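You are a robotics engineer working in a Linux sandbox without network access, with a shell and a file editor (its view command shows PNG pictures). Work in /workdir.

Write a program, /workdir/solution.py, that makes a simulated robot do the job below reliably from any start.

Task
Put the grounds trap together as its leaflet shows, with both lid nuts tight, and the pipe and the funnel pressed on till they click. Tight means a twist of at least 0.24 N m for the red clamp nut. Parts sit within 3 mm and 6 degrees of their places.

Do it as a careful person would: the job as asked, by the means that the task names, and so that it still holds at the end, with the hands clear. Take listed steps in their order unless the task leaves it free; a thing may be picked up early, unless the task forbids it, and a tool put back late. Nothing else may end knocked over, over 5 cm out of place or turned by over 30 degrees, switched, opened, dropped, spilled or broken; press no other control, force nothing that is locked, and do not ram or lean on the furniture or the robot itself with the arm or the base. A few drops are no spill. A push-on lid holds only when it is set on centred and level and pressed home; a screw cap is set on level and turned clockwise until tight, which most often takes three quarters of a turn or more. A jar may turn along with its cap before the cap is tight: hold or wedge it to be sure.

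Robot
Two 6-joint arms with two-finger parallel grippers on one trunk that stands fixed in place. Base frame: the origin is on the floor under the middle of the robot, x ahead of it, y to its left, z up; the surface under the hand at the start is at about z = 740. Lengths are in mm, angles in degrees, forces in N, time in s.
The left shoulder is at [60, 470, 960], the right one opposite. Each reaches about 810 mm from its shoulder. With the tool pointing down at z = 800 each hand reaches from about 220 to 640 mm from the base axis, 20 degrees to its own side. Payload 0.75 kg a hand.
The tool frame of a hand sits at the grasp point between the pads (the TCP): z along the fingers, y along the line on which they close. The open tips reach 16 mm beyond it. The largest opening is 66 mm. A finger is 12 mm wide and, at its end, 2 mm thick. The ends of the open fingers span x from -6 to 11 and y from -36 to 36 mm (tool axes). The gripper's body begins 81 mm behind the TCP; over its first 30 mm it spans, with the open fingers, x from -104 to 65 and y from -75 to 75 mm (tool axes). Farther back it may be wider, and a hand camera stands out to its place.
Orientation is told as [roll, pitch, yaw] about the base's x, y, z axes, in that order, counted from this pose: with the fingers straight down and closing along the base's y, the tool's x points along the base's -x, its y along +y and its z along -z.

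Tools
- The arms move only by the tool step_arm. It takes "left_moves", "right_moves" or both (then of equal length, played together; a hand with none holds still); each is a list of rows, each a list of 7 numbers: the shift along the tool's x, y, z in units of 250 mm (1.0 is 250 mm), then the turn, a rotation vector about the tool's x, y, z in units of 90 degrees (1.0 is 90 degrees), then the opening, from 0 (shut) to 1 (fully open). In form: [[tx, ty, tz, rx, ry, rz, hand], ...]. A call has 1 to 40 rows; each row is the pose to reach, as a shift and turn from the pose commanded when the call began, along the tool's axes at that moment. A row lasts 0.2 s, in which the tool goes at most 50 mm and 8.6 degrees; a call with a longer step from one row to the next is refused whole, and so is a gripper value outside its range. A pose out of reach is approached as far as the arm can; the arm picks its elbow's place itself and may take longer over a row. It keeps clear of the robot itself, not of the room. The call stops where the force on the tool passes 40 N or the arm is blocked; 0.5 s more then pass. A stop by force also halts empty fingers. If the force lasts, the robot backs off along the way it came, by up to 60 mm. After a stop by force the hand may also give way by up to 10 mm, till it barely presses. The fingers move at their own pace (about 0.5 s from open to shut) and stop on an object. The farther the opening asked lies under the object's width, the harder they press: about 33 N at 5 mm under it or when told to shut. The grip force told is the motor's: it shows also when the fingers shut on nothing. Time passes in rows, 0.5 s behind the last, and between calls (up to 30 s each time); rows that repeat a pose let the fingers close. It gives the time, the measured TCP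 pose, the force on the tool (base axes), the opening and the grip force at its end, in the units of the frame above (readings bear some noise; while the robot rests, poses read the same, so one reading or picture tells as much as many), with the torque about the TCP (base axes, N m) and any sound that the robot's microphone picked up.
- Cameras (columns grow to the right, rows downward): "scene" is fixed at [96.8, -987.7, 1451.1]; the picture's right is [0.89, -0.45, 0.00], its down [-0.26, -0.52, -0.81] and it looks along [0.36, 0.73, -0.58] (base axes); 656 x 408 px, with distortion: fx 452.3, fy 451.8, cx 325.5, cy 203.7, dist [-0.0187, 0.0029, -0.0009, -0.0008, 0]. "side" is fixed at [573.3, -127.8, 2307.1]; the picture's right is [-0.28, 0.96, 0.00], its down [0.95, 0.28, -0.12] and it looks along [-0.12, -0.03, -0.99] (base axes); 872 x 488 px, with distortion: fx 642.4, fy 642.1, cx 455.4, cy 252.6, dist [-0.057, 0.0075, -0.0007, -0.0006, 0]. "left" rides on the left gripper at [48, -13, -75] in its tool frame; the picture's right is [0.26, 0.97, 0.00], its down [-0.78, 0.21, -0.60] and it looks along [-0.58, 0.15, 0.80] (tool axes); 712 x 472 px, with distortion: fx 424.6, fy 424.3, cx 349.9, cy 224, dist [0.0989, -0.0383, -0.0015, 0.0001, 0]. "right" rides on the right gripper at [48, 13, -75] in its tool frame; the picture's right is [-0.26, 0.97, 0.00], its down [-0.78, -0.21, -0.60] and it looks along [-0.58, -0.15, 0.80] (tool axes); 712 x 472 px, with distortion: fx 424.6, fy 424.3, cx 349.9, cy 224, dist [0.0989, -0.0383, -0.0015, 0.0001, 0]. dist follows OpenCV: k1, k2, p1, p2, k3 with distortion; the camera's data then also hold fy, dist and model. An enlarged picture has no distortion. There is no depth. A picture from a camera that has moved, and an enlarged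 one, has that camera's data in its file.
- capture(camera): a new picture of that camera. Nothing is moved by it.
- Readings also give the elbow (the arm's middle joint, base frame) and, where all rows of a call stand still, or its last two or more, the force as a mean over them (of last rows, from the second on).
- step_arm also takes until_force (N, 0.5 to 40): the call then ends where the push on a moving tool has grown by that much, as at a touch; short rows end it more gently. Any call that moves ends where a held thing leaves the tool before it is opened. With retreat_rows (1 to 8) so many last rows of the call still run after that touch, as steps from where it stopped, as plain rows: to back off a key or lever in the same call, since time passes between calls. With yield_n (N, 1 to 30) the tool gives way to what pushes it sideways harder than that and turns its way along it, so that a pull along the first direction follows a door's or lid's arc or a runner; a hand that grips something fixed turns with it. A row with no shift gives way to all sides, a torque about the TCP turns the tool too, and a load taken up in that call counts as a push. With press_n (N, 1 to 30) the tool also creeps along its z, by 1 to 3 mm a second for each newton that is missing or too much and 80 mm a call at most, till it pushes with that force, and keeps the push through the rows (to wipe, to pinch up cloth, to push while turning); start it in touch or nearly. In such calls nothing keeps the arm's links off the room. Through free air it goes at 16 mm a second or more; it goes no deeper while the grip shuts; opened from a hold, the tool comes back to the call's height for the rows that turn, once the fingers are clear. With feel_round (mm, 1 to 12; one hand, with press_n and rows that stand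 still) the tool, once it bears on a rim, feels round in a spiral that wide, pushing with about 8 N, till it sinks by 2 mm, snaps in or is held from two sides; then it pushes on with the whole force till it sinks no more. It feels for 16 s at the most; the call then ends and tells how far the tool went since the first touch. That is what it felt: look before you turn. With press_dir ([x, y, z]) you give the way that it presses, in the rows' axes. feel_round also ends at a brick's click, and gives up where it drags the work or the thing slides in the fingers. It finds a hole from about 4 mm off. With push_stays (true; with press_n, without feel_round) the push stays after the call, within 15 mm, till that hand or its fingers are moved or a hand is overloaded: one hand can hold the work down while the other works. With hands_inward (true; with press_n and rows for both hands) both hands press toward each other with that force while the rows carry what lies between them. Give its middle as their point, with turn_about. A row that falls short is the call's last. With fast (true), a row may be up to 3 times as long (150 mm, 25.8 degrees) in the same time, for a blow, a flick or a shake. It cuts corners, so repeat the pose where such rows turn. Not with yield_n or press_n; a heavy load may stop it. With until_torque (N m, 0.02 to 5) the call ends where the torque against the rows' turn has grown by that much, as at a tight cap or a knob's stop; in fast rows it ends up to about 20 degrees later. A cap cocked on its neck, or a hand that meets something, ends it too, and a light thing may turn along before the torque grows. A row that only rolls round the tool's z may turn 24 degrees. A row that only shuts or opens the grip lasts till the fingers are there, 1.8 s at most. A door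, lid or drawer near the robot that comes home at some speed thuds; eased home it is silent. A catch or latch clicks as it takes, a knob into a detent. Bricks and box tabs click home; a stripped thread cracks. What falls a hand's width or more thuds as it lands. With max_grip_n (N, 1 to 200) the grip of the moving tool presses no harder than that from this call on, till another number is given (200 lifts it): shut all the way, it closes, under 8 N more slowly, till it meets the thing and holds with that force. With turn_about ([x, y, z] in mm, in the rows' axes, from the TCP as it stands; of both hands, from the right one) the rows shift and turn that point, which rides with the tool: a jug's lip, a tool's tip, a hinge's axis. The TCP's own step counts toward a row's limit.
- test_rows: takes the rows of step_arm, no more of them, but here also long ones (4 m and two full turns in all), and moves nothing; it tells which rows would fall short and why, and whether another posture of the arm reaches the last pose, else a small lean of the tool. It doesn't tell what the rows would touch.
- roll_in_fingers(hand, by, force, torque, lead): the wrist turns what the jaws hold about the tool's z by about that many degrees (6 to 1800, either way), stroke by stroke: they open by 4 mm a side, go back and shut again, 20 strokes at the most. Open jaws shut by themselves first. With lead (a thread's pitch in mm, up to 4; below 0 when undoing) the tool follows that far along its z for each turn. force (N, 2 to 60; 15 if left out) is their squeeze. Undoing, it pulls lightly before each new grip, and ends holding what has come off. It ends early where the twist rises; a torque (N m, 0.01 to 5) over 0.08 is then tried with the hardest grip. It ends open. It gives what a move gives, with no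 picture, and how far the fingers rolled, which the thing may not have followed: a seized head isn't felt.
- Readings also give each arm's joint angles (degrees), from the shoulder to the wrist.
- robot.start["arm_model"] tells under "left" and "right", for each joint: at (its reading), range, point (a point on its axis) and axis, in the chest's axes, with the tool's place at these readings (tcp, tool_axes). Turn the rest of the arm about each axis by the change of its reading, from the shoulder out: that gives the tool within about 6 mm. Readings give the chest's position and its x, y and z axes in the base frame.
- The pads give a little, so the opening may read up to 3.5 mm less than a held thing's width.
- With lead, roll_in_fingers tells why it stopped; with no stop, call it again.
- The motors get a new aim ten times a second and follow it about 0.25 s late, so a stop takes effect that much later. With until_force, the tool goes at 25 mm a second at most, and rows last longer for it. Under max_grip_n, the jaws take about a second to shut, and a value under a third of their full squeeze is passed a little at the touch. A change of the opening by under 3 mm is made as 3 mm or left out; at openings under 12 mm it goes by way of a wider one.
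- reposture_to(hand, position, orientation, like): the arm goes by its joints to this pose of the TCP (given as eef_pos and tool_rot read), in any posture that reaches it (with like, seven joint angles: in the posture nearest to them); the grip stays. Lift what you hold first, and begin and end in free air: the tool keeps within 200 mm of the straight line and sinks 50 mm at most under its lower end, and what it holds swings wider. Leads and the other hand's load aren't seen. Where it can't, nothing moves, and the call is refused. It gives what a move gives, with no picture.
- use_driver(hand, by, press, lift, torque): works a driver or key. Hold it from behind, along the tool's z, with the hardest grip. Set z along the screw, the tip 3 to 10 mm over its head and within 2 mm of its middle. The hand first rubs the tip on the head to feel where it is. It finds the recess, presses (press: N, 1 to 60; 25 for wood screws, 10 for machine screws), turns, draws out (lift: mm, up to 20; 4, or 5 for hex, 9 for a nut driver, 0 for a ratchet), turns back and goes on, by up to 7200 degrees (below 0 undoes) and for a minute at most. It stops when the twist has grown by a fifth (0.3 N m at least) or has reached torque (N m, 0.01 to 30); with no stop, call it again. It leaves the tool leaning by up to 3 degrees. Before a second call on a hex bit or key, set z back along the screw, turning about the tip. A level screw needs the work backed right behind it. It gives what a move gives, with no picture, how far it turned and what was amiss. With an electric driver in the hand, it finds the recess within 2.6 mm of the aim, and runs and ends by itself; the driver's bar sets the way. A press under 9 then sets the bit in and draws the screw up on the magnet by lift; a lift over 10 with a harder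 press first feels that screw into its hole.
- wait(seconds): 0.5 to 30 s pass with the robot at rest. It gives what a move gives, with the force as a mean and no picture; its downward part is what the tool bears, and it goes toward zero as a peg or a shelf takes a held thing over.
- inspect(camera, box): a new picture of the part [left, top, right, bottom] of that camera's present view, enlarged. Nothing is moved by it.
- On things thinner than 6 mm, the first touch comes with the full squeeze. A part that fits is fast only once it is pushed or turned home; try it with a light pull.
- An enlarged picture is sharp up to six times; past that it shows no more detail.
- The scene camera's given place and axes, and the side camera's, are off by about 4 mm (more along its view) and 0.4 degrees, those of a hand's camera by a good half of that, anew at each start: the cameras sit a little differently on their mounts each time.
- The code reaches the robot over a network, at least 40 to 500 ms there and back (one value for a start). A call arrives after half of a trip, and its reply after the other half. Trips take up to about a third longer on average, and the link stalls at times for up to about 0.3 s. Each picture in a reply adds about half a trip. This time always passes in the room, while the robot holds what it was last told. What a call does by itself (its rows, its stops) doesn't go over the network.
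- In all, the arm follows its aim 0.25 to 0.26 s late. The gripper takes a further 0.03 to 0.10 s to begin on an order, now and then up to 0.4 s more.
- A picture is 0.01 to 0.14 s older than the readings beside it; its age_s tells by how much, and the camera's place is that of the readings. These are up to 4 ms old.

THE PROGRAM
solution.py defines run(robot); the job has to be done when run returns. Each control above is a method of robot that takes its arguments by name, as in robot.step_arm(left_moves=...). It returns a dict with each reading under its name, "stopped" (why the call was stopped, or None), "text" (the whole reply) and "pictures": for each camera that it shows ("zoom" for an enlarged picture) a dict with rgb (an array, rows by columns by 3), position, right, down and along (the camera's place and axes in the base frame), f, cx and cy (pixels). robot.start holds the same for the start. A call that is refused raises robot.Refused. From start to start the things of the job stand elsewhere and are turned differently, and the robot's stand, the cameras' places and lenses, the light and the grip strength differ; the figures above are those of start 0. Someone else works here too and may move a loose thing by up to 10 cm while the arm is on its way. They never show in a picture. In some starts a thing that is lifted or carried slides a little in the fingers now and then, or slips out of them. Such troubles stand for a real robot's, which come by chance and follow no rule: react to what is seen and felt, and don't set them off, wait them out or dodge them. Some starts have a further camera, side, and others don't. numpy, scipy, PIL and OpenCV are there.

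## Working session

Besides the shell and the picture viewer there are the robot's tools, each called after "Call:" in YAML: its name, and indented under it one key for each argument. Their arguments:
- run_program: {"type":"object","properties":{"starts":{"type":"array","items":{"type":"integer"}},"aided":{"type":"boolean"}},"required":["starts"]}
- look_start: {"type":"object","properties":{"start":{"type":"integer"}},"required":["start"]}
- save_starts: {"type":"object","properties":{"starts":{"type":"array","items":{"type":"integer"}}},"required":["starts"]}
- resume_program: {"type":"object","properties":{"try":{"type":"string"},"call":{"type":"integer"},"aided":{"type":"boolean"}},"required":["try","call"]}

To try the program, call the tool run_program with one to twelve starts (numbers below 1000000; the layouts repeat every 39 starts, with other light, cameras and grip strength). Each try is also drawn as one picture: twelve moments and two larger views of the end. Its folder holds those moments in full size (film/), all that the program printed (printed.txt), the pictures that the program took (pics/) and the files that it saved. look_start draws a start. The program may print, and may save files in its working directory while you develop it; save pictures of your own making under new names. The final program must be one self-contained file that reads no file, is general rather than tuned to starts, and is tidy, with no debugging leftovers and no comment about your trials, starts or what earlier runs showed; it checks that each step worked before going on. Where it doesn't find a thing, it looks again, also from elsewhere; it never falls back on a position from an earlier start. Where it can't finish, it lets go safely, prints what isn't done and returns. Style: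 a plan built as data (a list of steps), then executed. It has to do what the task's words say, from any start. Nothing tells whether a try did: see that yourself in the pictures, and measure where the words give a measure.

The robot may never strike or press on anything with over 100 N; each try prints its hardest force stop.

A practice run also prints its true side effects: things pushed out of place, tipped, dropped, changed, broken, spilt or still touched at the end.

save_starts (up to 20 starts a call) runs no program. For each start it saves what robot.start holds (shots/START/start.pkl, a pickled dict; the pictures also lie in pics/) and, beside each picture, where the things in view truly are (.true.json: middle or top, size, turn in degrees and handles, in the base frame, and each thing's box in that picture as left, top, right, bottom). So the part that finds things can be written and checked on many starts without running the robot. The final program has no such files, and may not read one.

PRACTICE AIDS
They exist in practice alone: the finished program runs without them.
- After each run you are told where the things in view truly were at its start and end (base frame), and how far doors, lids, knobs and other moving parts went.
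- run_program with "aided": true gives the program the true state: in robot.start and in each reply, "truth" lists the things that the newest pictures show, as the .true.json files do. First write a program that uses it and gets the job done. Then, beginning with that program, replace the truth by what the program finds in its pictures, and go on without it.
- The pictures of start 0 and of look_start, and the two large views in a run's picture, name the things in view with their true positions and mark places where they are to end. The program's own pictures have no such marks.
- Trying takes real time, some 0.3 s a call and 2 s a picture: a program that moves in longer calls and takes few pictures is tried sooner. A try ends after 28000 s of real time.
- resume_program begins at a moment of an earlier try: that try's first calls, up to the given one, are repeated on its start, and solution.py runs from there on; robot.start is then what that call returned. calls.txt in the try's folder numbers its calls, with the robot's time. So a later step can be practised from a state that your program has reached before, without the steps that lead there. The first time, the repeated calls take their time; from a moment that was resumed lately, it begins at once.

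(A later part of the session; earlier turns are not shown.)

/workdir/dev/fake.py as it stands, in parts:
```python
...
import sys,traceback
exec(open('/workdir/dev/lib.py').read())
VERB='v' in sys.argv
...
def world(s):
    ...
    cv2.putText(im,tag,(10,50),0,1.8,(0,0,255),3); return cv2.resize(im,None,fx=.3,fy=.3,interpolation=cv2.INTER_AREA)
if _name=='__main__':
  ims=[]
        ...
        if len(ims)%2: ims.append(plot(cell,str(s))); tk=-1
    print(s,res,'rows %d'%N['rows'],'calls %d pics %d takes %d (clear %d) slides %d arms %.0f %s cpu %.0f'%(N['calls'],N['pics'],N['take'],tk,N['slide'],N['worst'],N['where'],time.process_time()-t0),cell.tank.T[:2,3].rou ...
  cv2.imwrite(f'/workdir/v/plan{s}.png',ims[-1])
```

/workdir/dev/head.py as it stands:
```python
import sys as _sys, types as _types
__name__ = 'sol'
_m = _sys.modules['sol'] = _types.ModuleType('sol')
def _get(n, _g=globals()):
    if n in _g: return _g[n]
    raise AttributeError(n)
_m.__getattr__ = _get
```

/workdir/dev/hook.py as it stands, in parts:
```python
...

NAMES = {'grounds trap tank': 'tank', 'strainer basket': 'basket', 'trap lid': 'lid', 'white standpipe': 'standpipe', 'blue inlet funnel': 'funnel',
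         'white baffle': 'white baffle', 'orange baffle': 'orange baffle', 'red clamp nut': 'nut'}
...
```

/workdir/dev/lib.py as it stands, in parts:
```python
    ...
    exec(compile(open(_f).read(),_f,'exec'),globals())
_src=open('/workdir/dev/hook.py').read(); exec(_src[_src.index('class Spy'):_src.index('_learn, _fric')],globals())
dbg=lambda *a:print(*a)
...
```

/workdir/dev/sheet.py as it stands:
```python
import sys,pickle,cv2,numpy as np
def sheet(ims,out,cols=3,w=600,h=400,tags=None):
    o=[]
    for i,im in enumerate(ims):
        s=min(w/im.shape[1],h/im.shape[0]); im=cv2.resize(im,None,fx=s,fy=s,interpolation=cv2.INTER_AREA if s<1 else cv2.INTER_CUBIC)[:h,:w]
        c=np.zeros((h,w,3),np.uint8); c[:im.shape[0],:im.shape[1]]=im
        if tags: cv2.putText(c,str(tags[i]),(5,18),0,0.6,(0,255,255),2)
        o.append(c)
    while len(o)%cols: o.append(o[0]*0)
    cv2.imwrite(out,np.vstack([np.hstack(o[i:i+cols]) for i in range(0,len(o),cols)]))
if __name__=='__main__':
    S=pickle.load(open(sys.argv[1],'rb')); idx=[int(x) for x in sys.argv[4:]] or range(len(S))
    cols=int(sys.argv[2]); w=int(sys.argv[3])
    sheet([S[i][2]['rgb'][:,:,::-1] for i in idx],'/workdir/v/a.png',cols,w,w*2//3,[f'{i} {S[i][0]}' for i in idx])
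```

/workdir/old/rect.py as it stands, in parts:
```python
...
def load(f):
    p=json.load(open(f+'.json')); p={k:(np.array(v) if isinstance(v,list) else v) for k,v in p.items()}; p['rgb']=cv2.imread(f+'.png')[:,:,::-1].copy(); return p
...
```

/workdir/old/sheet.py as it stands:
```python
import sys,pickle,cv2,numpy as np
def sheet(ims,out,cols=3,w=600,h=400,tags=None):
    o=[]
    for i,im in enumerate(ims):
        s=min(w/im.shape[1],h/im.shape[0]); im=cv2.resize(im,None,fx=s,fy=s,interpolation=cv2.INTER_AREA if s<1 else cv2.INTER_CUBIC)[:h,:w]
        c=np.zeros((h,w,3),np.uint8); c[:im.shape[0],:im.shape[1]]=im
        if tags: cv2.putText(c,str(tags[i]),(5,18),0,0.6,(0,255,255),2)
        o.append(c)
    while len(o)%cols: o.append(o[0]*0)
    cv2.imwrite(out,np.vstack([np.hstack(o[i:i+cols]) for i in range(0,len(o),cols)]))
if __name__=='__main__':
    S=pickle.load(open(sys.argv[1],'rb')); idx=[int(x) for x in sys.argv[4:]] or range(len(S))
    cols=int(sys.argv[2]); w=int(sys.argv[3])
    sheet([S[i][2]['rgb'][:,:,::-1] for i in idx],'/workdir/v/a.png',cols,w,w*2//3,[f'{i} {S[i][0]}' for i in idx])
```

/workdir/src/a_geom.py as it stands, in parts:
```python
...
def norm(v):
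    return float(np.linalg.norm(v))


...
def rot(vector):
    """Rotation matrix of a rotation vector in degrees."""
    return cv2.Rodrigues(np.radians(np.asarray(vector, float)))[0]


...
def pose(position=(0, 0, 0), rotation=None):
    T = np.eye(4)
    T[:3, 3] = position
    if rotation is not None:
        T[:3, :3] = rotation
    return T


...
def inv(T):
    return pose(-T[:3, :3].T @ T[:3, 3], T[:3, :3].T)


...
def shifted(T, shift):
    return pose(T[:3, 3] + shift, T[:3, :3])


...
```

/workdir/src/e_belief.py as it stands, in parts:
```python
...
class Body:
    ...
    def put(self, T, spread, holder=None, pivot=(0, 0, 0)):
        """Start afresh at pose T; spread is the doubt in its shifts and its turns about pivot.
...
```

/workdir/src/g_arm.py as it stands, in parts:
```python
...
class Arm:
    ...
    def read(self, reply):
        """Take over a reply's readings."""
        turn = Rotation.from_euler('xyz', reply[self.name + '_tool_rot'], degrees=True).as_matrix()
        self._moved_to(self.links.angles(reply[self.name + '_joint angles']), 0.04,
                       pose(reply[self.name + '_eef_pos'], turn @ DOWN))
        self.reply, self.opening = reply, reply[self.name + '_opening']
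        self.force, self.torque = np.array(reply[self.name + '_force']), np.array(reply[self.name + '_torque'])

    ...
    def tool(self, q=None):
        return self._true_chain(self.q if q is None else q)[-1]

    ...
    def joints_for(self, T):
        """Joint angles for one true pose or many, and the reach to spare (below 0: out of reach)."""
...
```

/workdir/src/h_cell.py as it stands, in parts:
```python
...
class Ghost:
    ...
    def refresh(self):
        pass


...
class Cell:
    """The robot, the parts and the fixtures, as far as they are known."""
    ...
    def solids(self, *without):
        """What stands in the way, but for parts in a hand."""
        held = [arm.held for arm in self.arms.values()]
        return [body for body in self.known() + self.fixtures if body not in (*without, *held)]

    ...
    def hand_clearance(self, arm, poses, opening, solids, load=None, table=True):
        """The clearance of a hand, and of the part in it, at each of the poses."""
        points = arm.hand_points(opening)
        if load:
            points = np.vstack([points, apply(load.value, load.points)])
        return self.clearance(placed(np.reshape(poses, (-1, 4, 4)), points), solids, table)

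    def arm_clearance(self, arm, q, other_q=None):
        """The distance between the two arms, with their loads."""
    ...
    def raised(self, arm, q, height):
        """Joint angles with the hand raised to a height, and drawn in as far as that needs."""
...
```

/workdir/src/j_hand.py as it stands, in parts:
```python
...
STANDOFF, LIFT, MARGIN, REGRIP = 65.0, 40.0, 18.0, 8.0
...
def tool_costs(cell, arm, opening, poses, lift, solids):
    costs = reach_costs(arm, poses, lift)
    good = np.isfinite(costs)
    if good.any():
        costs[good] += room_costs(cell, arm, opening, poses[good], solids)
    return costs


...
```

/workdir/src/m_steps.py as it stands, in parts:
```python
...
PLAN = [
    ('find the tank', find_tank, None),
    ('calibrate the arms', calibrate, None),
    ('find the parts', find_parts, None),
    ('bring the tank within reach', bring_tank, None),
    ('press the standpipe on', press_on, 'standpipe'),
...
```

View /workdir/runs/035_start55/film.png

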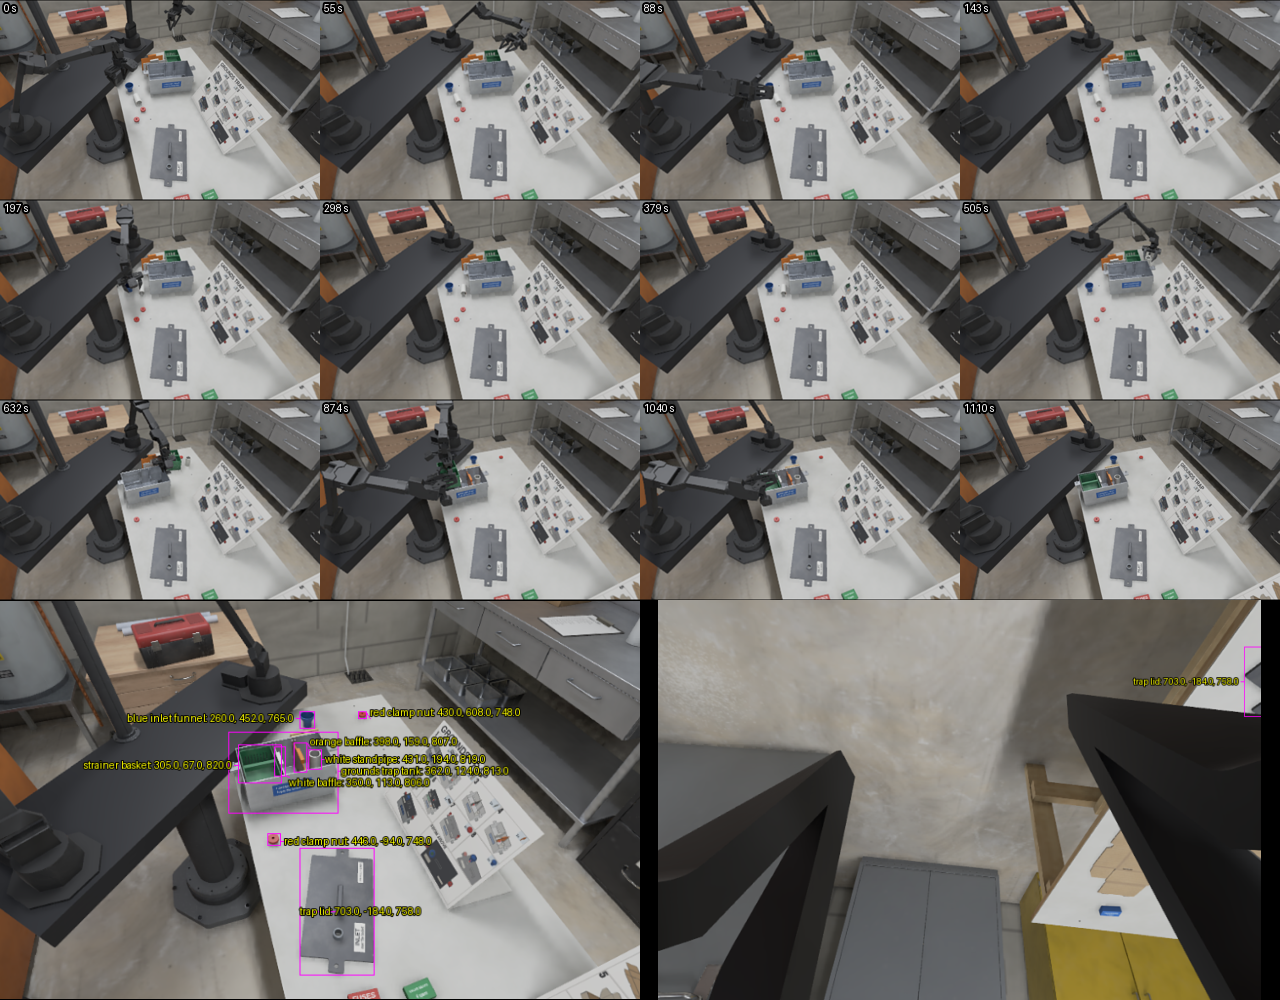

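```bash
cd /workdir && cat dev/lib.py | head -60; cat > /tmp/r1.py <<'E'
exec(open('/workdir/dev/lib.py').read())
import __main__
exec(open('/workdir/dev/hook.py').read().split('_learn, _fric')[0])
log,_=pickle.load(open('/workdir/runs/035_start55/log.pkl','rb'))
for n,goalT in ((63,None),(76,None),(122,None),(135,None)):
    cell,views,bodies,screens=pickle.load(open(f'/workdir/runs/035_start55/look/{n:03d}.pkl','rb'))
    arm=cell.arms['left']
    k={63:67,76:81,122:127,135:139}[n]
    r=[l for l in log if l[0]==k][0][3]; rg=[l for l in log if l[0]==k-1][0][3]
    arm.read(rg); part=cell.parts['standpipe']; part.refresh()
    part.put(inv(arm.tool())@part.T,[1]*6,holder=arm); arm.held=part; arm.asked=0
    arm.read(r); part.refresh()
    print(n,'q',arm.q,'tool',arm.tool()[:3,3],'z',arm.tool()[:3,2].round(2), 'links',arm.links.upper,arm.links.fore,arm.links.hand,arm.links.crook)
    print(' clear',cell.hand_clearance(arm,arm.tool(),arm.opening,cell.solids(),part),[ (getattr(b,'name','fix'),float(cell.hand_clearance(arm,arm.tool(),arm.opening,[b],part,table=False)[0])) for b in cell.solids()])
    for h in (860,900,940,980,1030,1080):
        q=cell.raised(arm,arm.q,h); print('  ',h,q,arm.tool(q)[:3,3])
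E
timeout 100 python3 /tmp/r1.py
```

```text
import glob,pickle,json,sys,time
_name=__name__
for _f in ['/workdir/dev/head.py']+sorted(glob.glob('/workdir/src/*.py')):
    exec(compile(open(_f).read(),_f,'exec'),globals())
_src=open('/workdir/dev/hook.py').read(); exec(_src[_src.index('class Spy'):_src.index('_learn, _fric')],globals())
dbg=lambda *a:print(*a)
checkpoint=lambda *a:None
tru=txt=lambda *a:''
sys.path.insert(0,'/workdir/dev')
from sheet import sheet
from truth import things
np.set_printoptions(precision=2,suppress=True,linewidth=190)
def loadpic(f):
    p=json.load(open(f+'.json')); p={k:(np.array(v) if isinstance(v,list) else v) for k,v in p.items()}; p['rgb']=cv2.imread(f+'.png')[:,:,::-1].copy(); return p
def overlay(view,bodies,s=1,crop=None,mask=True,screens=()):
    im=view.rgb[:,:,::-1].copy()
    if mask:
        cs,_=cv2.findContours(1-view.free,cv2.RETR_LIST,cv2.CHAIN_APPROX_NONE); cv2.drawContours(im,cs,-1,(255,0,255),1)
    x0,y0=0,0
    if crop: x0,y0,x1,y1=crop; im=im[y0:y1,x0:x1]
    im=cv2.resize(im,None,fx=s,fy=s,interpolation=cv2.INTER_CUBIC)
    for b in bodies:
        t=Trace(view,b,[*bodies,*screens])
        if len(t.points)<1: continue
        t.search(1.2); m=t.odds(0.25)[1].max(1)
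        for p,n,q in zip(t.pixels,t.normals,m):
            c=((p-(x0,y0)+.5)*s-.5); d=np.array([-n[1],n[0]])*2
            cv2.line(im,tuple(np.rint((c-d)*16).astype(int)),tuple(np.rint((c+d)*16).astype(int)),(0,200,0) if q>0.3 else (0,0,255),1,cv2.LINE_AA,4)
    return im

def loadlook(run,n):
    cell,views,bodies,screens=pickle.load(open(glob.glob(f'/workdir/runs/{run}*/look/{n:03d}.pkl')[0],'rb'))
    out=[]
    for v in views:
        w=View(dict(rgb=v.rgb,f=v.f[0],fy=v.f[1],cx=v.middle[0],cy=v.middle[1],dist=v.dist),v.locate); w.free=v.free; out.append(w)
    return cell,out,bodies,screens
63 q [-58.5  49.4  66.6  17.8  87.7  -0.7] tool [348.2 114.1 802.8] z [-0.   0.5 -0.9] links 305.84463376034574 299.93587648029035 199.709263680982 11.231870475742978
 clear [19.1] [('tank', 19.085801685478984), ('lid', 40.0), ('basket', 40.0), ('orange baffle', 40.0), ('white baffle', 40.0), ('funnel', 28.593829115443437), ('first nut', 40.0), ('second nut', 40.0), ('fix', 40.0), ('fix', 40.0), ('fix', 40.0), ('fix', 40.0)]
   860 [-58.5  44.5  64.5  17.9  94.6   1. ] [348.2 114.1 860. ]
   900 [-58.5  41.9  61.3  18.1 100.1   2.4] [348.2 114.1 900. ]
   940 [-58.5  40.2  56.7  18.5 106.3   4.1] [348.2 114.1 940. ]
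   980 [-58.5  39.6  50.   19.3 113.2   6.1] [348.2 114.1 980. ]
   1030 [-58.8  34.5  49.4  20.  118.8   7.6] [ 335.7  129.6 1030. ]
   1080 [-59.5  22.7  59.5  20.  120.7   7.4] [ 304.2  168.5 1080. ]
76 q [-58.5  49.4  66.7  18.   88.1  -0.9] tool [347.7 115.5 803.7] z [-0.   0.5 -0.9] links 305.84463376034574 299.93587648029035 199.709263680982 11.231870475742978
 clear [18.9] [('tank', 18.90377848827312), ('lid', 40.0), ('basket', 40.0), ('orange baffle', 40.0), ('white baffle', 40.0), ('funnel', 28.928302618556632), ('first nut', 40.0), ('second nut', 40.0), ('fix', 40.0), ('fix', 40.0), ('fix', 40.0), ('fix', 40.0)]
   860 [-58.5  44.5  64.6  18.1  94.8   0.8] [347.7 115.5 860. ]
   900 [-58.5  41.9  61.5  18.3 100.3   2.2] [347.7 115.5 900. ]
   940 [-58.6  40.2  56.9  18.7 106.5   3.9] [347.7 115.5 940. ]
   980 [-58.6  39.6  50.3  19.5 113.4   5.9] [347.7 115.5 980. ]
   1030 [-58.8  34.5  49.7  20.2 118.9   7.4] [ 335.1  131.  1030. ]
   1080 [-59.5  22.6  59.8  20.2 120.9   7.3] [ 303.6  169.8 1080. ]
122 q [-59.8  50.5  66.3  24.7  88.3  -4.8] tool [359.9 119.7 803.4] z [ 0.1  0.5 -0.8] links 305.84463376034574 299.93587648029035 199.709263680982 11.231870475742978
 clear [15.8] [('tank', 15.818420148170603), ('lid', 40.0), ('basket', 40.0), ('orange baffle', 40.0), ('white baffle', 40.0), ('funnel', 34.023347527851115), ('first nut', 40.0), ('second nut', 40.0), ('fix', 40.0), ('fix', 40.0), ('fix', 40.0), ('fix', 40.0)]
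   860 [-59.8  45.4  64.5  24.8  94.7  -2.4] [359.9 119.7 860. ]
   900 [-59.8  42.6  61.7  25.2  99.9  -0.3] [359.9 119.7 900. ]
   940 [-59.8  40.8  57.3  25.8 105.7   2.1] [359.9 119.7 940. ]
   980 [-59.8  40.   51.   26.8 112.2   4.9] [359.9 119.7 980. ]
   1030 [-60.   37.8  45.3  28.4 119.5   8.3] [ 353.4  127.3 1030. ]
   1080 [-61.   25.4  56.9  28.2 120.7   7.8] [ 320.9  165.3 1080. ]
135 q [-61.   50.9  65.1  23.6  89.6  -6.3] tool [349.5 111.2 804.5] z [ 0.1  0.5 -0.8] links 305.84463376034574 299.93587648029035 199.709263680982 11.231870475742978
 clear [19.1] [('tank', 19.055990690884798), ('lid', 40.0), ('basket', 40.0), ('orange baffle', 40.0), ('white baffle', 40.0), ('funnel', 27.069433764753377), ('first nut', 40.0), ('second nut', 40.0), ('fix', 40.0), ('fix', 40.0), ('fix', 40.0), ('fix', 40.0)]
   860 [-61.   46.   63.3  23.8  95.9  -4. ] [349.5 111.2 860. ]
   900 [-61.   43.3  60.4  24.1 101.2  -2. ] [349.5 111.2 900. ]
   940 [-61.   41.5  55.9  24.8 107.    0.2] [349.5 111.2 940. ]
   980 [-61.1  40.8  49.5  25.8 113.7   3.1] [349.5 111.2 980. ]
   1030 [-61.4  35.6  49.3  26.8 118.8   5.1] [ 336.9  126.8 1030. ]
   1080 [-62.3  23.6  59.8  26.7 120.6   4.8] [ 305.5  165.7 1080. ]
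```

```bash
cd /workdir && timeout 300 python3 dev/fake.py 38 v 2>&1 | cut -c1-200 | tail -30
```

```text
  File "/workdir/src/h_cell.py", line 249, in travel
    raise Trouble(f'no clear way for the {arm.name} arm')
sol.Trouble: no clear way for the right arm
bring the tank within reach 0s
    chart [516.  13.] 2 stay inf best 96.4 goal [285.  57.] 90 (array([394.34, -13.5 ]), '23')
    stopover standpipe [333.  179.  759.5] (array([260. , 200. , 759.5]), array([-0.71, -0.71,  0.  ]))
    grasp standpipe left 17 26 miss [0. 0. 0. 0. 0. 0.] open 38 cost 7.3
    put down False [-0.  0. -2. -0. -0. -0.] F [-0.4 -0.6  0.1]
    stopover funnel [256. -88. 765.] (array([ 225., -255.,  765.]), array([0., 0., 1.]))
    grasp funnel right 0 19 miss [ 0.  0.  0.  0. -0.  0.] open 55 cost 3.4
    put down False [-0. -0. -2. -0.  0.  0.] F [-0.2 -0.4 -0.3]
    stopover first nut [275.   39.  747.7] (array([300. , 260. , 747.7]), array([0., 0., 1.]))
    grasp first nut left 0 3 miss [ 0. -0.  0. -0. -0. -0.] open 32 cost 5.6
    put down False [ 0.  0. -2. -0. -0.  0.] F [-0.4 -0.6  0.1]
    stopover second nut [ 343.  -128.   747.7] (array([ 300. , -265. ,  747.7]), array([0., 0., 1.]))
    grasp second nut right 0 9 miss [-0. -0. -0.  0.  0. -0.] open 32 cost 5.0
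    put down False [-0. -0. -2. -0.  0. -0.] F [-0.2 -0.4 -0.3]
    slid tank left [-139.   42.  112.] [-11.   0.   0.] 31 miss [ 0.  0.  0.  0.  0. -0.] F [-0.4 -0.6  0.1] -1.0
    chart [394.34 -13.5 ] 23 stay inf best 49.6 goal [285.  -3.] 90 (array([342.43,  -6.21]), '52')
    slid tank left [105.  84. 112.] [-7.78  7.78  0.  ] 25 miss [-0.  0. -0.  0.  0.  0.] F [-0.4 -0.6  0.1] -1.0
    chart [342.43  -6.21] 52 stay 50.8 best 48.5 goal [285.  -3.] 90 None
press the standpipe on 25s
    grasp standpipe left 13 1 miss [-0. -0.  0. -0. -0. -0.] open 38 cost 22.0
    lined up change 0.0 miss [0. 0. 3.] [ 0. -0.  0.] doubt [22.08, 20.92, 22.9, 4.06, 3.12, 6.93]
    lined up change 0.0 miss [-0.  0. -0.] [ 0. -0.  0.] doubt [22.09, 20.96, 22.89, 4.06, 3.12, 6.93]
    lowered standpipe [ 0.  0.  0.  0. -0.  0.] F [-0.4 -0.6  0.1] 
    pushed in grip True 
    pressed True 
slide the white baffle in 28s
38 FAIL slide the white baffle in: no clear way for the right arm rows 629 calls 69 pics 13 takes 6 (clear 4) slides 2 arms 19 watch cpu 28 [342.  -6.] 52 maxcost 22
```

```bash
cd /workdir && cat > /tmp/r2.py <<'E'
exec(open('/workdir/dev/lib.py').read())
log,_=pickle.load(open('/workdir/runs/035_start55/log.pkl','rb'))
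def explain(self, arm, goal):
        solids, opening = self.solids(), max(arm.opening, arm.asked)
        ends = self.hand_clearance(arm, [arm.tool(), arm.tool(goal)], opening, solids, arm.held)
        print('  ends',ends,'goal',goal,arm.tool(goal)[:3,3], 'apart',self.arm_clearance(arm,arm.q))
        for height in (0, 860, 900, 940, 980, 1030, 1080, 1100):
            stops = [arm.q, self.raised(arm, arm.q, height), self.raised(arm, goal, height), goal]
            if height == 1100:
                stops[2:2] = [np.r_[q[0], arm.parked[1:5], q[5]] for q in stops[1:3]]
            path = [goal]
            for a, b in reversed(list(zip(stops, stops[1:]))):
                count = int(np.ceil(max(np.abs(b - a)[:3].sum() / 4.5, np.abs(b - a).sum() / 8)))
                path = list(np.linspace(a, b, count, endpoint=False)) + path
            poses = np.array([arm.tool(q) for q in path])
            fars = np.linalg.norm(poses[:, None, :3, 3] - poses[[0, -1], :3, 3], axis=2)
            needed = np.minimum((ends - 0.2 * np.abs(ends) + np.maximum(fars - 50, 0) / 4).min(1), 28)
            room = self.hand_clearance(arm, poses, opening, solids, arm.held)
            sh=1-((needed - room) / np.maximum(needed, 3)); k=sh.argmin()
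            who=min(solids,key=lambda b:self.hand_clearance(arm,poses[k],opening,[b],arm.held,table=False)[0])
            print('   ',height,'share %.2f'%sh.min(),'at',k,len(path),poses[k][:3,3],'room %.1f need %.1f'%(room[k],needed[k]),getattr(who,'name','fix'),'arms %.0f'%min(self.arm_clearance(arm,q) for q in path))
if _name=='__main__':
  for n,k,T in ((63,67,None),(76,81,pose((470,550,810),rot(X*180))),(122,127,pose((505,550,740)))):
    cell,views,bodies,screens=pickle.load(open(f'/workdir/runs/035_start55/look/{n:03d}.pkl','rb'))
    arm=cell.arms['left']
    r=[l for l in log if l[0]==k][0][3]; rg=[l for l in log if l[0]==k-1][0][3]
    arm.read(rg); part=cell.parts['standpipe']; part.refresh()
    part.put(inv(arm.tool())@part.T,[1]*6,holder=arm); arm.held=part; arm.asked=0
    arm.read(r); part.refresh()
    if T is None: T=pose((435,60,759.5),rot(Y*-90)); T=pose((365,60,759.5),rot(Y*90))
    poses = T @ part.turns @ inv(part.value)
    c=tool_costs(cell, arm, part.opening, poses, LIFT, cell.solids()); print(n,c.min())
    goal=poses[c.argmin()]
    explain(cell,arm,arm.joints_for(shifted(goal, Z * LIFT))[0])
E
timeout 100 python3 /tmp/r2.py
cat > /tmp/r3.py <<'E'
import sys
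sys.argv=['x']
src=open('/workdir/dev/fake.py').read()
exec(src.replace("if _name=='__main__':","if 0:"))
_name='x'
exec(open('/tmp/r2.py').read().split('\n',2)[2])
_route=Cell.route
def route(self,arm,goal):
    r=_route(self,arm,goal)
    if r is None: print('route fail',arm.name,arm.q,arm.tool()[:3,3]); explain(self,arm,goal)
    return r
Cell.route=route
CELL=cell=world(38)
try:
  for row in PLAN[3:]:
    globals()[row[1].__name__](cell,*[cell.parts[row[2]]] if row[2] else [])
except Trouble as e: print(e)
E
timeout 200 python3 /tmp/r3.py 2>&1 | tail -22 | cut -c1-180
```

```text
63 5.205591962399032
  ends [19.09 25.58] goal [-62.17  41.91  80.44  34.77  54.3  107.58] [388.14  59.37 803.76] apart 460.23726023269785
    0 share -0.07 at 11 24 [372.65  92.48 797.96] room -1.1 need 15.3 tank arms 428
    860 share -0.00 at 3 30 [350.42 112.44 859.05] room -0.0 need 16.8 tank arms 422
    900 share 0.14 at 3 34 [349.39 112.74 875.58] room 2.9 need 21.0 tank arms 421
    940 share 0.13 at 3 38 [351.49 110.35 870.93] room 2.6 need 19.8 tank arms 423
    980 share 0.19 at 3 42 [353.78 107.91 868.34] room 3.6 need 19.3 tank arms 425
    1030 share 0.11 at 3 45 [352.18 110.04 870.57] room 2.1 need 19.8 tank arms 430
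    1080 share 0.09 at 2 50 [347.21 115.31 860.19] room 1.6 need 17.1 tank arms 424
    1100 share 0.14 at 2 88 [343.79 118.57 861.35] room 2.5 need 17.5 tank arms 418
76 10.797554559838652
  ends [18.9  18.28] goal [ 31.51  48.85  83.18 -45.71  93.22 144.66] [469.53 555.67 825.86] apart 460.0436237498818
    0 share -0.19 at 8 42 [395.95 200.42 790.76] room -5.1 need 27.3 tank arms 460
    860 share -0.18 at 6 45 [375.98 158.46 849.36] room -3.6 need 19.8 tank arms 460
    900 share -0.06 at 27 48 [454.45 356.9  873.38] room -1.8 need 28.0 tank arms 460
    940 share -0.01 at 3 53 [350.95 111.77 871.38] room -0.2 need 19.6 tank arms 448
    980 share 0.17 at 3 57 [353.22 109.35 868.91] room 3.2 need 19.1 tank arms 438
    1030 share 0.03 at 3 60 [351.62 111.48 871.21] room 0.5 need 19.6 tank arms 441
    1080 share 0.12 at 2 60 [346.66 116.72 860.92] room 2.1 need 16.9 tank arms 453
    1100 share 0.17 at 2 84 [343.23 119.96 862.1 ] room 3.0 need 17.3 tank arms 460
122 8.442879692251896
  ends [15.82 40.  ] goal [ 30.69  50.41  80.21 -51.7   89.16 139.93] [504.92 555.98 824.78] apart 448.8235706474575
    0 share -0.20 at 21 42 [451.34 322.78 780.67] room -5.7 need 28.0 tank arms 449
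    860 share -0.26 at 5 46 [379.3  150.78 849.25] room -3.9 need 14.8 tank arms 449
    900 share -0.09 at 7 49 [380.13 150.08 888.88] room -2.0 need 23.4 tank arms 449
    940 share -0.03 at 28 54 [463.41 327.08 900.66] room -1.0 need 28.0 tank arms 441
    980 share 0.35 at 4 57 [365.93 113.3  891.19] room 7.7 need 22.2 tank arms 431
    1030 share 0.44 at 4 63 [367.13 112.53 885.4 ] room 9.1 need 20.8 tank arms 427
    1080 share -0.03 at 3 63 [359.37 120.27 881.13] room -0.5 need 19.6 tank arms 441
    1100 share -0.28 at 2 86 [356.29 122.61 861.43] room -4.1 need 14.7 tank arms 449
route fail right [  98.85   17.44  127.12 -106.83   76.72  -48.58] [183.34 -52.9  979.16]
  ends [33.8 40. ] goal [-20. -30.  90.   0. 110.   0.] [ 244.28 -537.07 1202.89] apart 15.780525313033323
    0 share 1.25 at 0 51 [183.34 -52.9  979.16] room 33.8 need 27.0 fix arms -49
    860 share 1.25 at 0 51 [183.34 -52.9  979.16] room 33.8 need 27.0 fix arms -49
    900 share 1.25 at 0 51 [183.34 -52.9  979.16] room 33.8 need 27.0 fix arms -49
    940 share 1.25 at 0 51 [183.34 -52.9  979.16] room 33.8 need 27.0 fix arms -49
    980 share 1.25 at 0 52 [183.34 -52.9  979.16] room 33.8 need 27.0 fix arms -49
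    1030 share 1.25 at 0 55 [183.34 -52.9  979.16] room 33.8 need 27.0 fix arms -30
    1080 share 1.25 at 0 57 [183.34 -52.9  979.16] room 33.8 need 27.0 fix arms 4
    1100 share 1.25 at 0 61 [183.34 -52.9  979.16] room 33.8 need 27.0 fix arms 7
no clear way for the right arm
```

```bash
cd /workdir && cat > /tmp/r4.py <<'E'
exec(open('/workdir/dev/lib.py').read())
log,_=pickle.load(open('/workdir/runs/035_start55/log.pkl','rb'))
for n,name,kw,r in log:
    if 326<=n<=335 or 355<=n<=365 or 386<=n<=395:
        tr={t['name']:t for t in r.get('truth') or []}
        b=tr.get('strainer basket'); t=tr.get('grounds trap tank')
        rows=kw.get('left_moves')
        print(n,name[:6],len(rows) if rows else '', (np.array(rows[-1])*([250]*3+[90]*3+[66])).round(1) if rows else '',{k:v for k,v in kw.items() if 'moves' not in k and k in('until_force',)},r['left_eef_pos'],r['left_opening'],r['left_force'],(r['stopped'] or '')[:20],b and b['centre'])
for f in sorted(glob.glob('/workdir/runs/0[23]*/cp_*.pkl')):
    pass
for run in ('025','028','029','031','032','033','034','035'):
    fs=sorted(glob.glob(f'/workdir/runs/{run}*/cp_*.pkl'))
    if not fs: continue
    try: cell=pickle.load(open(fs[-1],'rb'))
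    except Exception as e: print(run,e); continue
    for a in cell.arms.values(): print(run,a.name,a.errors.value[:12].round(1))
print(cell.arms['right'].links.low,cell.arms['right'].links.high)
E
timeout 100 python3 /tmp/r4.py
```

```text
326 step_a 4 [-0.3  0.2 -0.2 -0.  -0.  -0.   0. ] {} [308.0, 60.4, 942.9] 12.4 [-0.2, -0.1, -1.9]  [306.0, 66.0, 914.0]
327 step_a 17 [-1.5 -2.6 14.1 -0.7 -0.   0.2  0. ] {'until_force': 10} [307.9, 62.8, 920.8] 12.4 [2.8, -5.4, -0.9]  [306.0, 68.0, 892.0]
328 step_a 16 [-4.5 -7.4 84.3  2.2 -0.1  0.9  0. ] {'until_force': 10} [308.0, 62.5, 854.8] 12.4 [1.2, -0.9, 0.2]  [307.0, 68.0, 826.0]
329 step_a 4 [ 0.3  4.2 -9.6 -1.4 -0.1 -0.2  0. ] {} [305.6, 62.5, 851.4] 12.4 [-0.4, 0.3, -2.3]  [305.0, 68.0, 823.0]
330 step_a 4 [ 0.   0.7  1.7 -0.5 -0.1 -0.   0. ] {} [306.6, 61.2, 851.6] 12.4 [1.5, -1.0, -1.8]  [306.0, 66.0, 823.0]
331 step_a 8 [ 0.5 -2.4 16.1  1.4  0.1  0.1  0. ] {'until_force': 8} [307.3, 59.8, 848.8] 12.4 [0.0, -0.7, 3.9] stopped in row 8 (le [307.0, 65.0, 820.0]
332 step_a 1 [-0.3  2.6 -2.5 -0.8 -0.1 -0.   0. ] {} [307.4, 59.8, 848.8] 12.4 [0.0, 1.0, -1.4]  [307.0, 65.0, 820.0]
333 step_a 2 [ 0.  0.  0.  0.  0.  0. 28.] {} [307.5, 59.5, 849.0] 28.5 [0.0, 1.1, 0.4]  [307.0, 65.0, 820.0]
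334 step_a 11 [  2.9   5.5 -76.7  -1.5   0.   -0.5  28. ] {} [307.7, 59.1, 914.1] 28.5 [0.1, 1.6, -2.3]  [307.0, 65.0, 820.0]
335 repost   {} [307.8, 58.9, 914.4] 28.5 [-0.7, 1.0, -0.7]  [307.0, 65.0, 820.0]
355 step_a 4 [-0.   0.3 -0.3 -0.  -0.  -0.   0. ] {} [307.1, 59.6, 947.0] 12.4 [-0.9, 2.0, -2.5]  [306.0, 66.0, 917.0]
356 step_a 16 [-0.9 -2.6 17.  -0.5 -0.1  0.2  0. ] {'until_force': 10} [306.4, 60.6, 921.3] 12.4 [2.0, -5.0, -1.9]  [306.0, 67.0, 891.0]
357 step_a 15 [-4.7 -6.8 84.3  2.2  0.2  0.8  0. ] {'until_force': 10} [306.6, 60.8, 855.3] 12.4 [0.9, -1.0, -0.8]  [306.0, 67.0, 825.0]
358 step_a 4 [-0.4  4.  -9.6 -1.3 -0.3 -0.1  0. ] {} [305.9, 61.2, 852.5] 12.4 [-0.1, 1.1, -1.9]  [306.0, 68.0, 823.0]
359 step_a 4 [-0.5  0.6  1.7 -0.3 -0.1  0.   0. ] {} [306.7, 59.5, 852.5] 12.4 [1.8, -2.2, -1.7]  [307.0, 66.0, 823.0]
360 step_a 4 [-0.  -0.1 -0.   0.   0.   0.   0. ] {} [306.5, 60.0, 852.5] 12.4 [-0.4, 1.3, -3.2]  [307.0, 66.0, 823.0]
361 step_a 8 [-0.4 -5.5 18.1  1.7  0.3  0.2  0. ] {'until_force': 8} [306.5, 59.8, 849.6] 12.4 [-0.8, 0.7, -0.6] stopped in row 5 (le [307.0, 66.0, 820.0]
362 step_a 1 [ 0.1  0.9 -2.3 -0.4 -0.1 -0.   0. ] {} [304.9, 62.5, 850.7] 12.4 [-1.8, 3.2, -2.0]  [305.0, 69.0, 821.0]
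363 step_a 2 [ 0.  0.  0.  0.  0.  0. 28.] {} [304.9, 61.9, 850.9] 28.5 [0.5, -0.4, -0.2]  [304.0, 69.0, 820.0]
364 step_a 11 [  4.4   3.7 -77.8  -0.5   0.2  -0.7  28. ] {} [305.4, 61.5, 914.9] 28.5 [0.3, 1.3, -2.2]  [304.0, 69.0, 820.0]
365 repost   {} [305.5, 61.4, 915.3] 28.5 [-0.6, 1.0, -0.1]  [304.0, 69.0, 820.0]
386 step_a 4 [-0.   0.2 -0.1 -0.  -0.   0.   0. ] {} [307.7, 61.1, 944.6] 12.4 [-0.9, 2.2, -2.1]  [306.0, 67.0, 915.0]
387 step_a 16 [-0.8 -2.2 15.  -0.4 -0.1  0.2  0. ] {'until_force': 10} [307.7, 60.4, 921.9] 12.4 [3.4, -3.8, -1.5]  [307.0, 66.0, 893.0]
388 step_a 16 [-5.  -7.4 84.4  2.2  0.1  0.8  0. ] {'until_force': 10} [307.1, 61.1, 854.4] 12.4 [0.1, -0.9, 0.2]  [306.0, 67.0, 825.0]
389 step_a 4 [-0.1  4.2 -9.6 -1.3 -0.2 -0.1  0. ] {} [306.9, 61.5, 853.5] 12.4 [0.0, 0.5, -1.0]  [306.0, 67.0, 824.0]
390 step_a 4 [-0.4  1.1  0.6 -0.3 -0.1 -0.1  0. ] {} [307.1, 60.0, 853.8] 12.4 [-1.3, 1.1, -1.9]  [307.0, 65.0, 824.0]
391 step_a 9 [ 0.7 -6.3 19.8  1.7  0.1  0.1  0. ] {'until_force': 8} [306.6, 60.4, 849.3] 12.4 [-0.1, 0.1, 0.1] stopped in row 6 (le [306.0, 66.0, 820.0]
392 step_a 1 [-0.5  1.5 -2.2 -0.7 -0.1  0.   0. ] {} [306.0, 62.1, 850.5] 12.4 [-2.3, 2.0, -1.3]  [305.0, 68.0, 821.0]
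393 step_a 2 [ 0.  0.  0.  0.  0.  0. 28.] {} [306.6, 60.6, 851.7] 28.5 [-2.1, 1.9, 0.0]  [305.0, 67.0, 820.0]
394 step_a 11 [  3.1   5.8 -79.   -1.    0.1  -0.5  28. ] {} [307.7, 58.9, 915.9] 28.5 [-0.1, 0.4, -2.0]  [305.0, 67.0, 820.0]
395 repost   {} [308.2, 58.1, 916.3] 28.5 [1.7, -2.0, 0.9]  [305.0, 67.0, 820.0]
025 left [ 0.5 -0.5  0.2  0.5  0.3  0.4  0.   0.5  0.1  0.2 -0.3  0. ]
025 right [ 0.8  0.4  0.1 -0.8 -2.4  1.7  0.  -0.1  0.   0.1 -0.1  0. ]
028 left [-0.1 -0.2 -1.  -0.3  0.7 -3.9  0.   0.5  0.4 -0.1  0.   0. ]
028 right [ 0.1  0.5 -0.5 -0.2  0.6  0.6  0.  -0.3 -0.2 -0.1  0.   0. ]
029 left [-1.1 -0.1  0.2  0.6 -2.2 -0.2  0.   0.1  0.1  0.1 -0.2  0. ]
029 right [-1.  -0.1 -0.3  0.9  2.6  1.6  0.   0.   0.2 -0.1 -0.1  0. ]
031 left [ 0.5 -0.2  0.1 -2.2  0.8  1.5  0.  -0.2 -0.1 -0.2  0.1  0. ]
031 right [ 0.1 -0.   0.  -0.8  1.1  1.3  0.   0.1  0.1  0.1 -0.1  0. ]
032 left [ 0.6 -0.1 -0.4 -2.3  0.8  1.9  0.   0.   0.2 -0.1  0.1  0. ]
032 right [-0.   0.3  0.1 -0.8  1.1  1.6  0.  -0.2 -0.1  0.1  0.1  0. ]
033 left [ 0.6 -0.1 -0.4 -2.2  0.8  1.6  0.   0.   0.3 -0.3  0.2  0. ]
033 right [-0.1  0.1  0.1 -0.8  1.1  1.3  0.   0.   0.   0.1 -0.1  0. ]
034 left [-1.1 -0.4  0.3  0.7 -2.3 -0.2  0.   0.2  0.   0.  -0.1  0. ]
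034 right [-1.1 -0.3 -0.1  0.9  2.6  1.5  0.   0.1 -0.1  0.  -0.1  0. ]
035 left [ 1.4 -0.1 -0.4 -3.7  1.9 -3.7  0.   0.3 -0.1  0.1 -0.2  0. ]
035 right [ 1.5  0.6 -1.  -4.8  1.6  2.6  0.  -0.1  0.3 -0.1 -0.   0. ]
[-175. -104.    2. -175. -105. -175.] [175.  70. 178. 175. 126. 175.]
```

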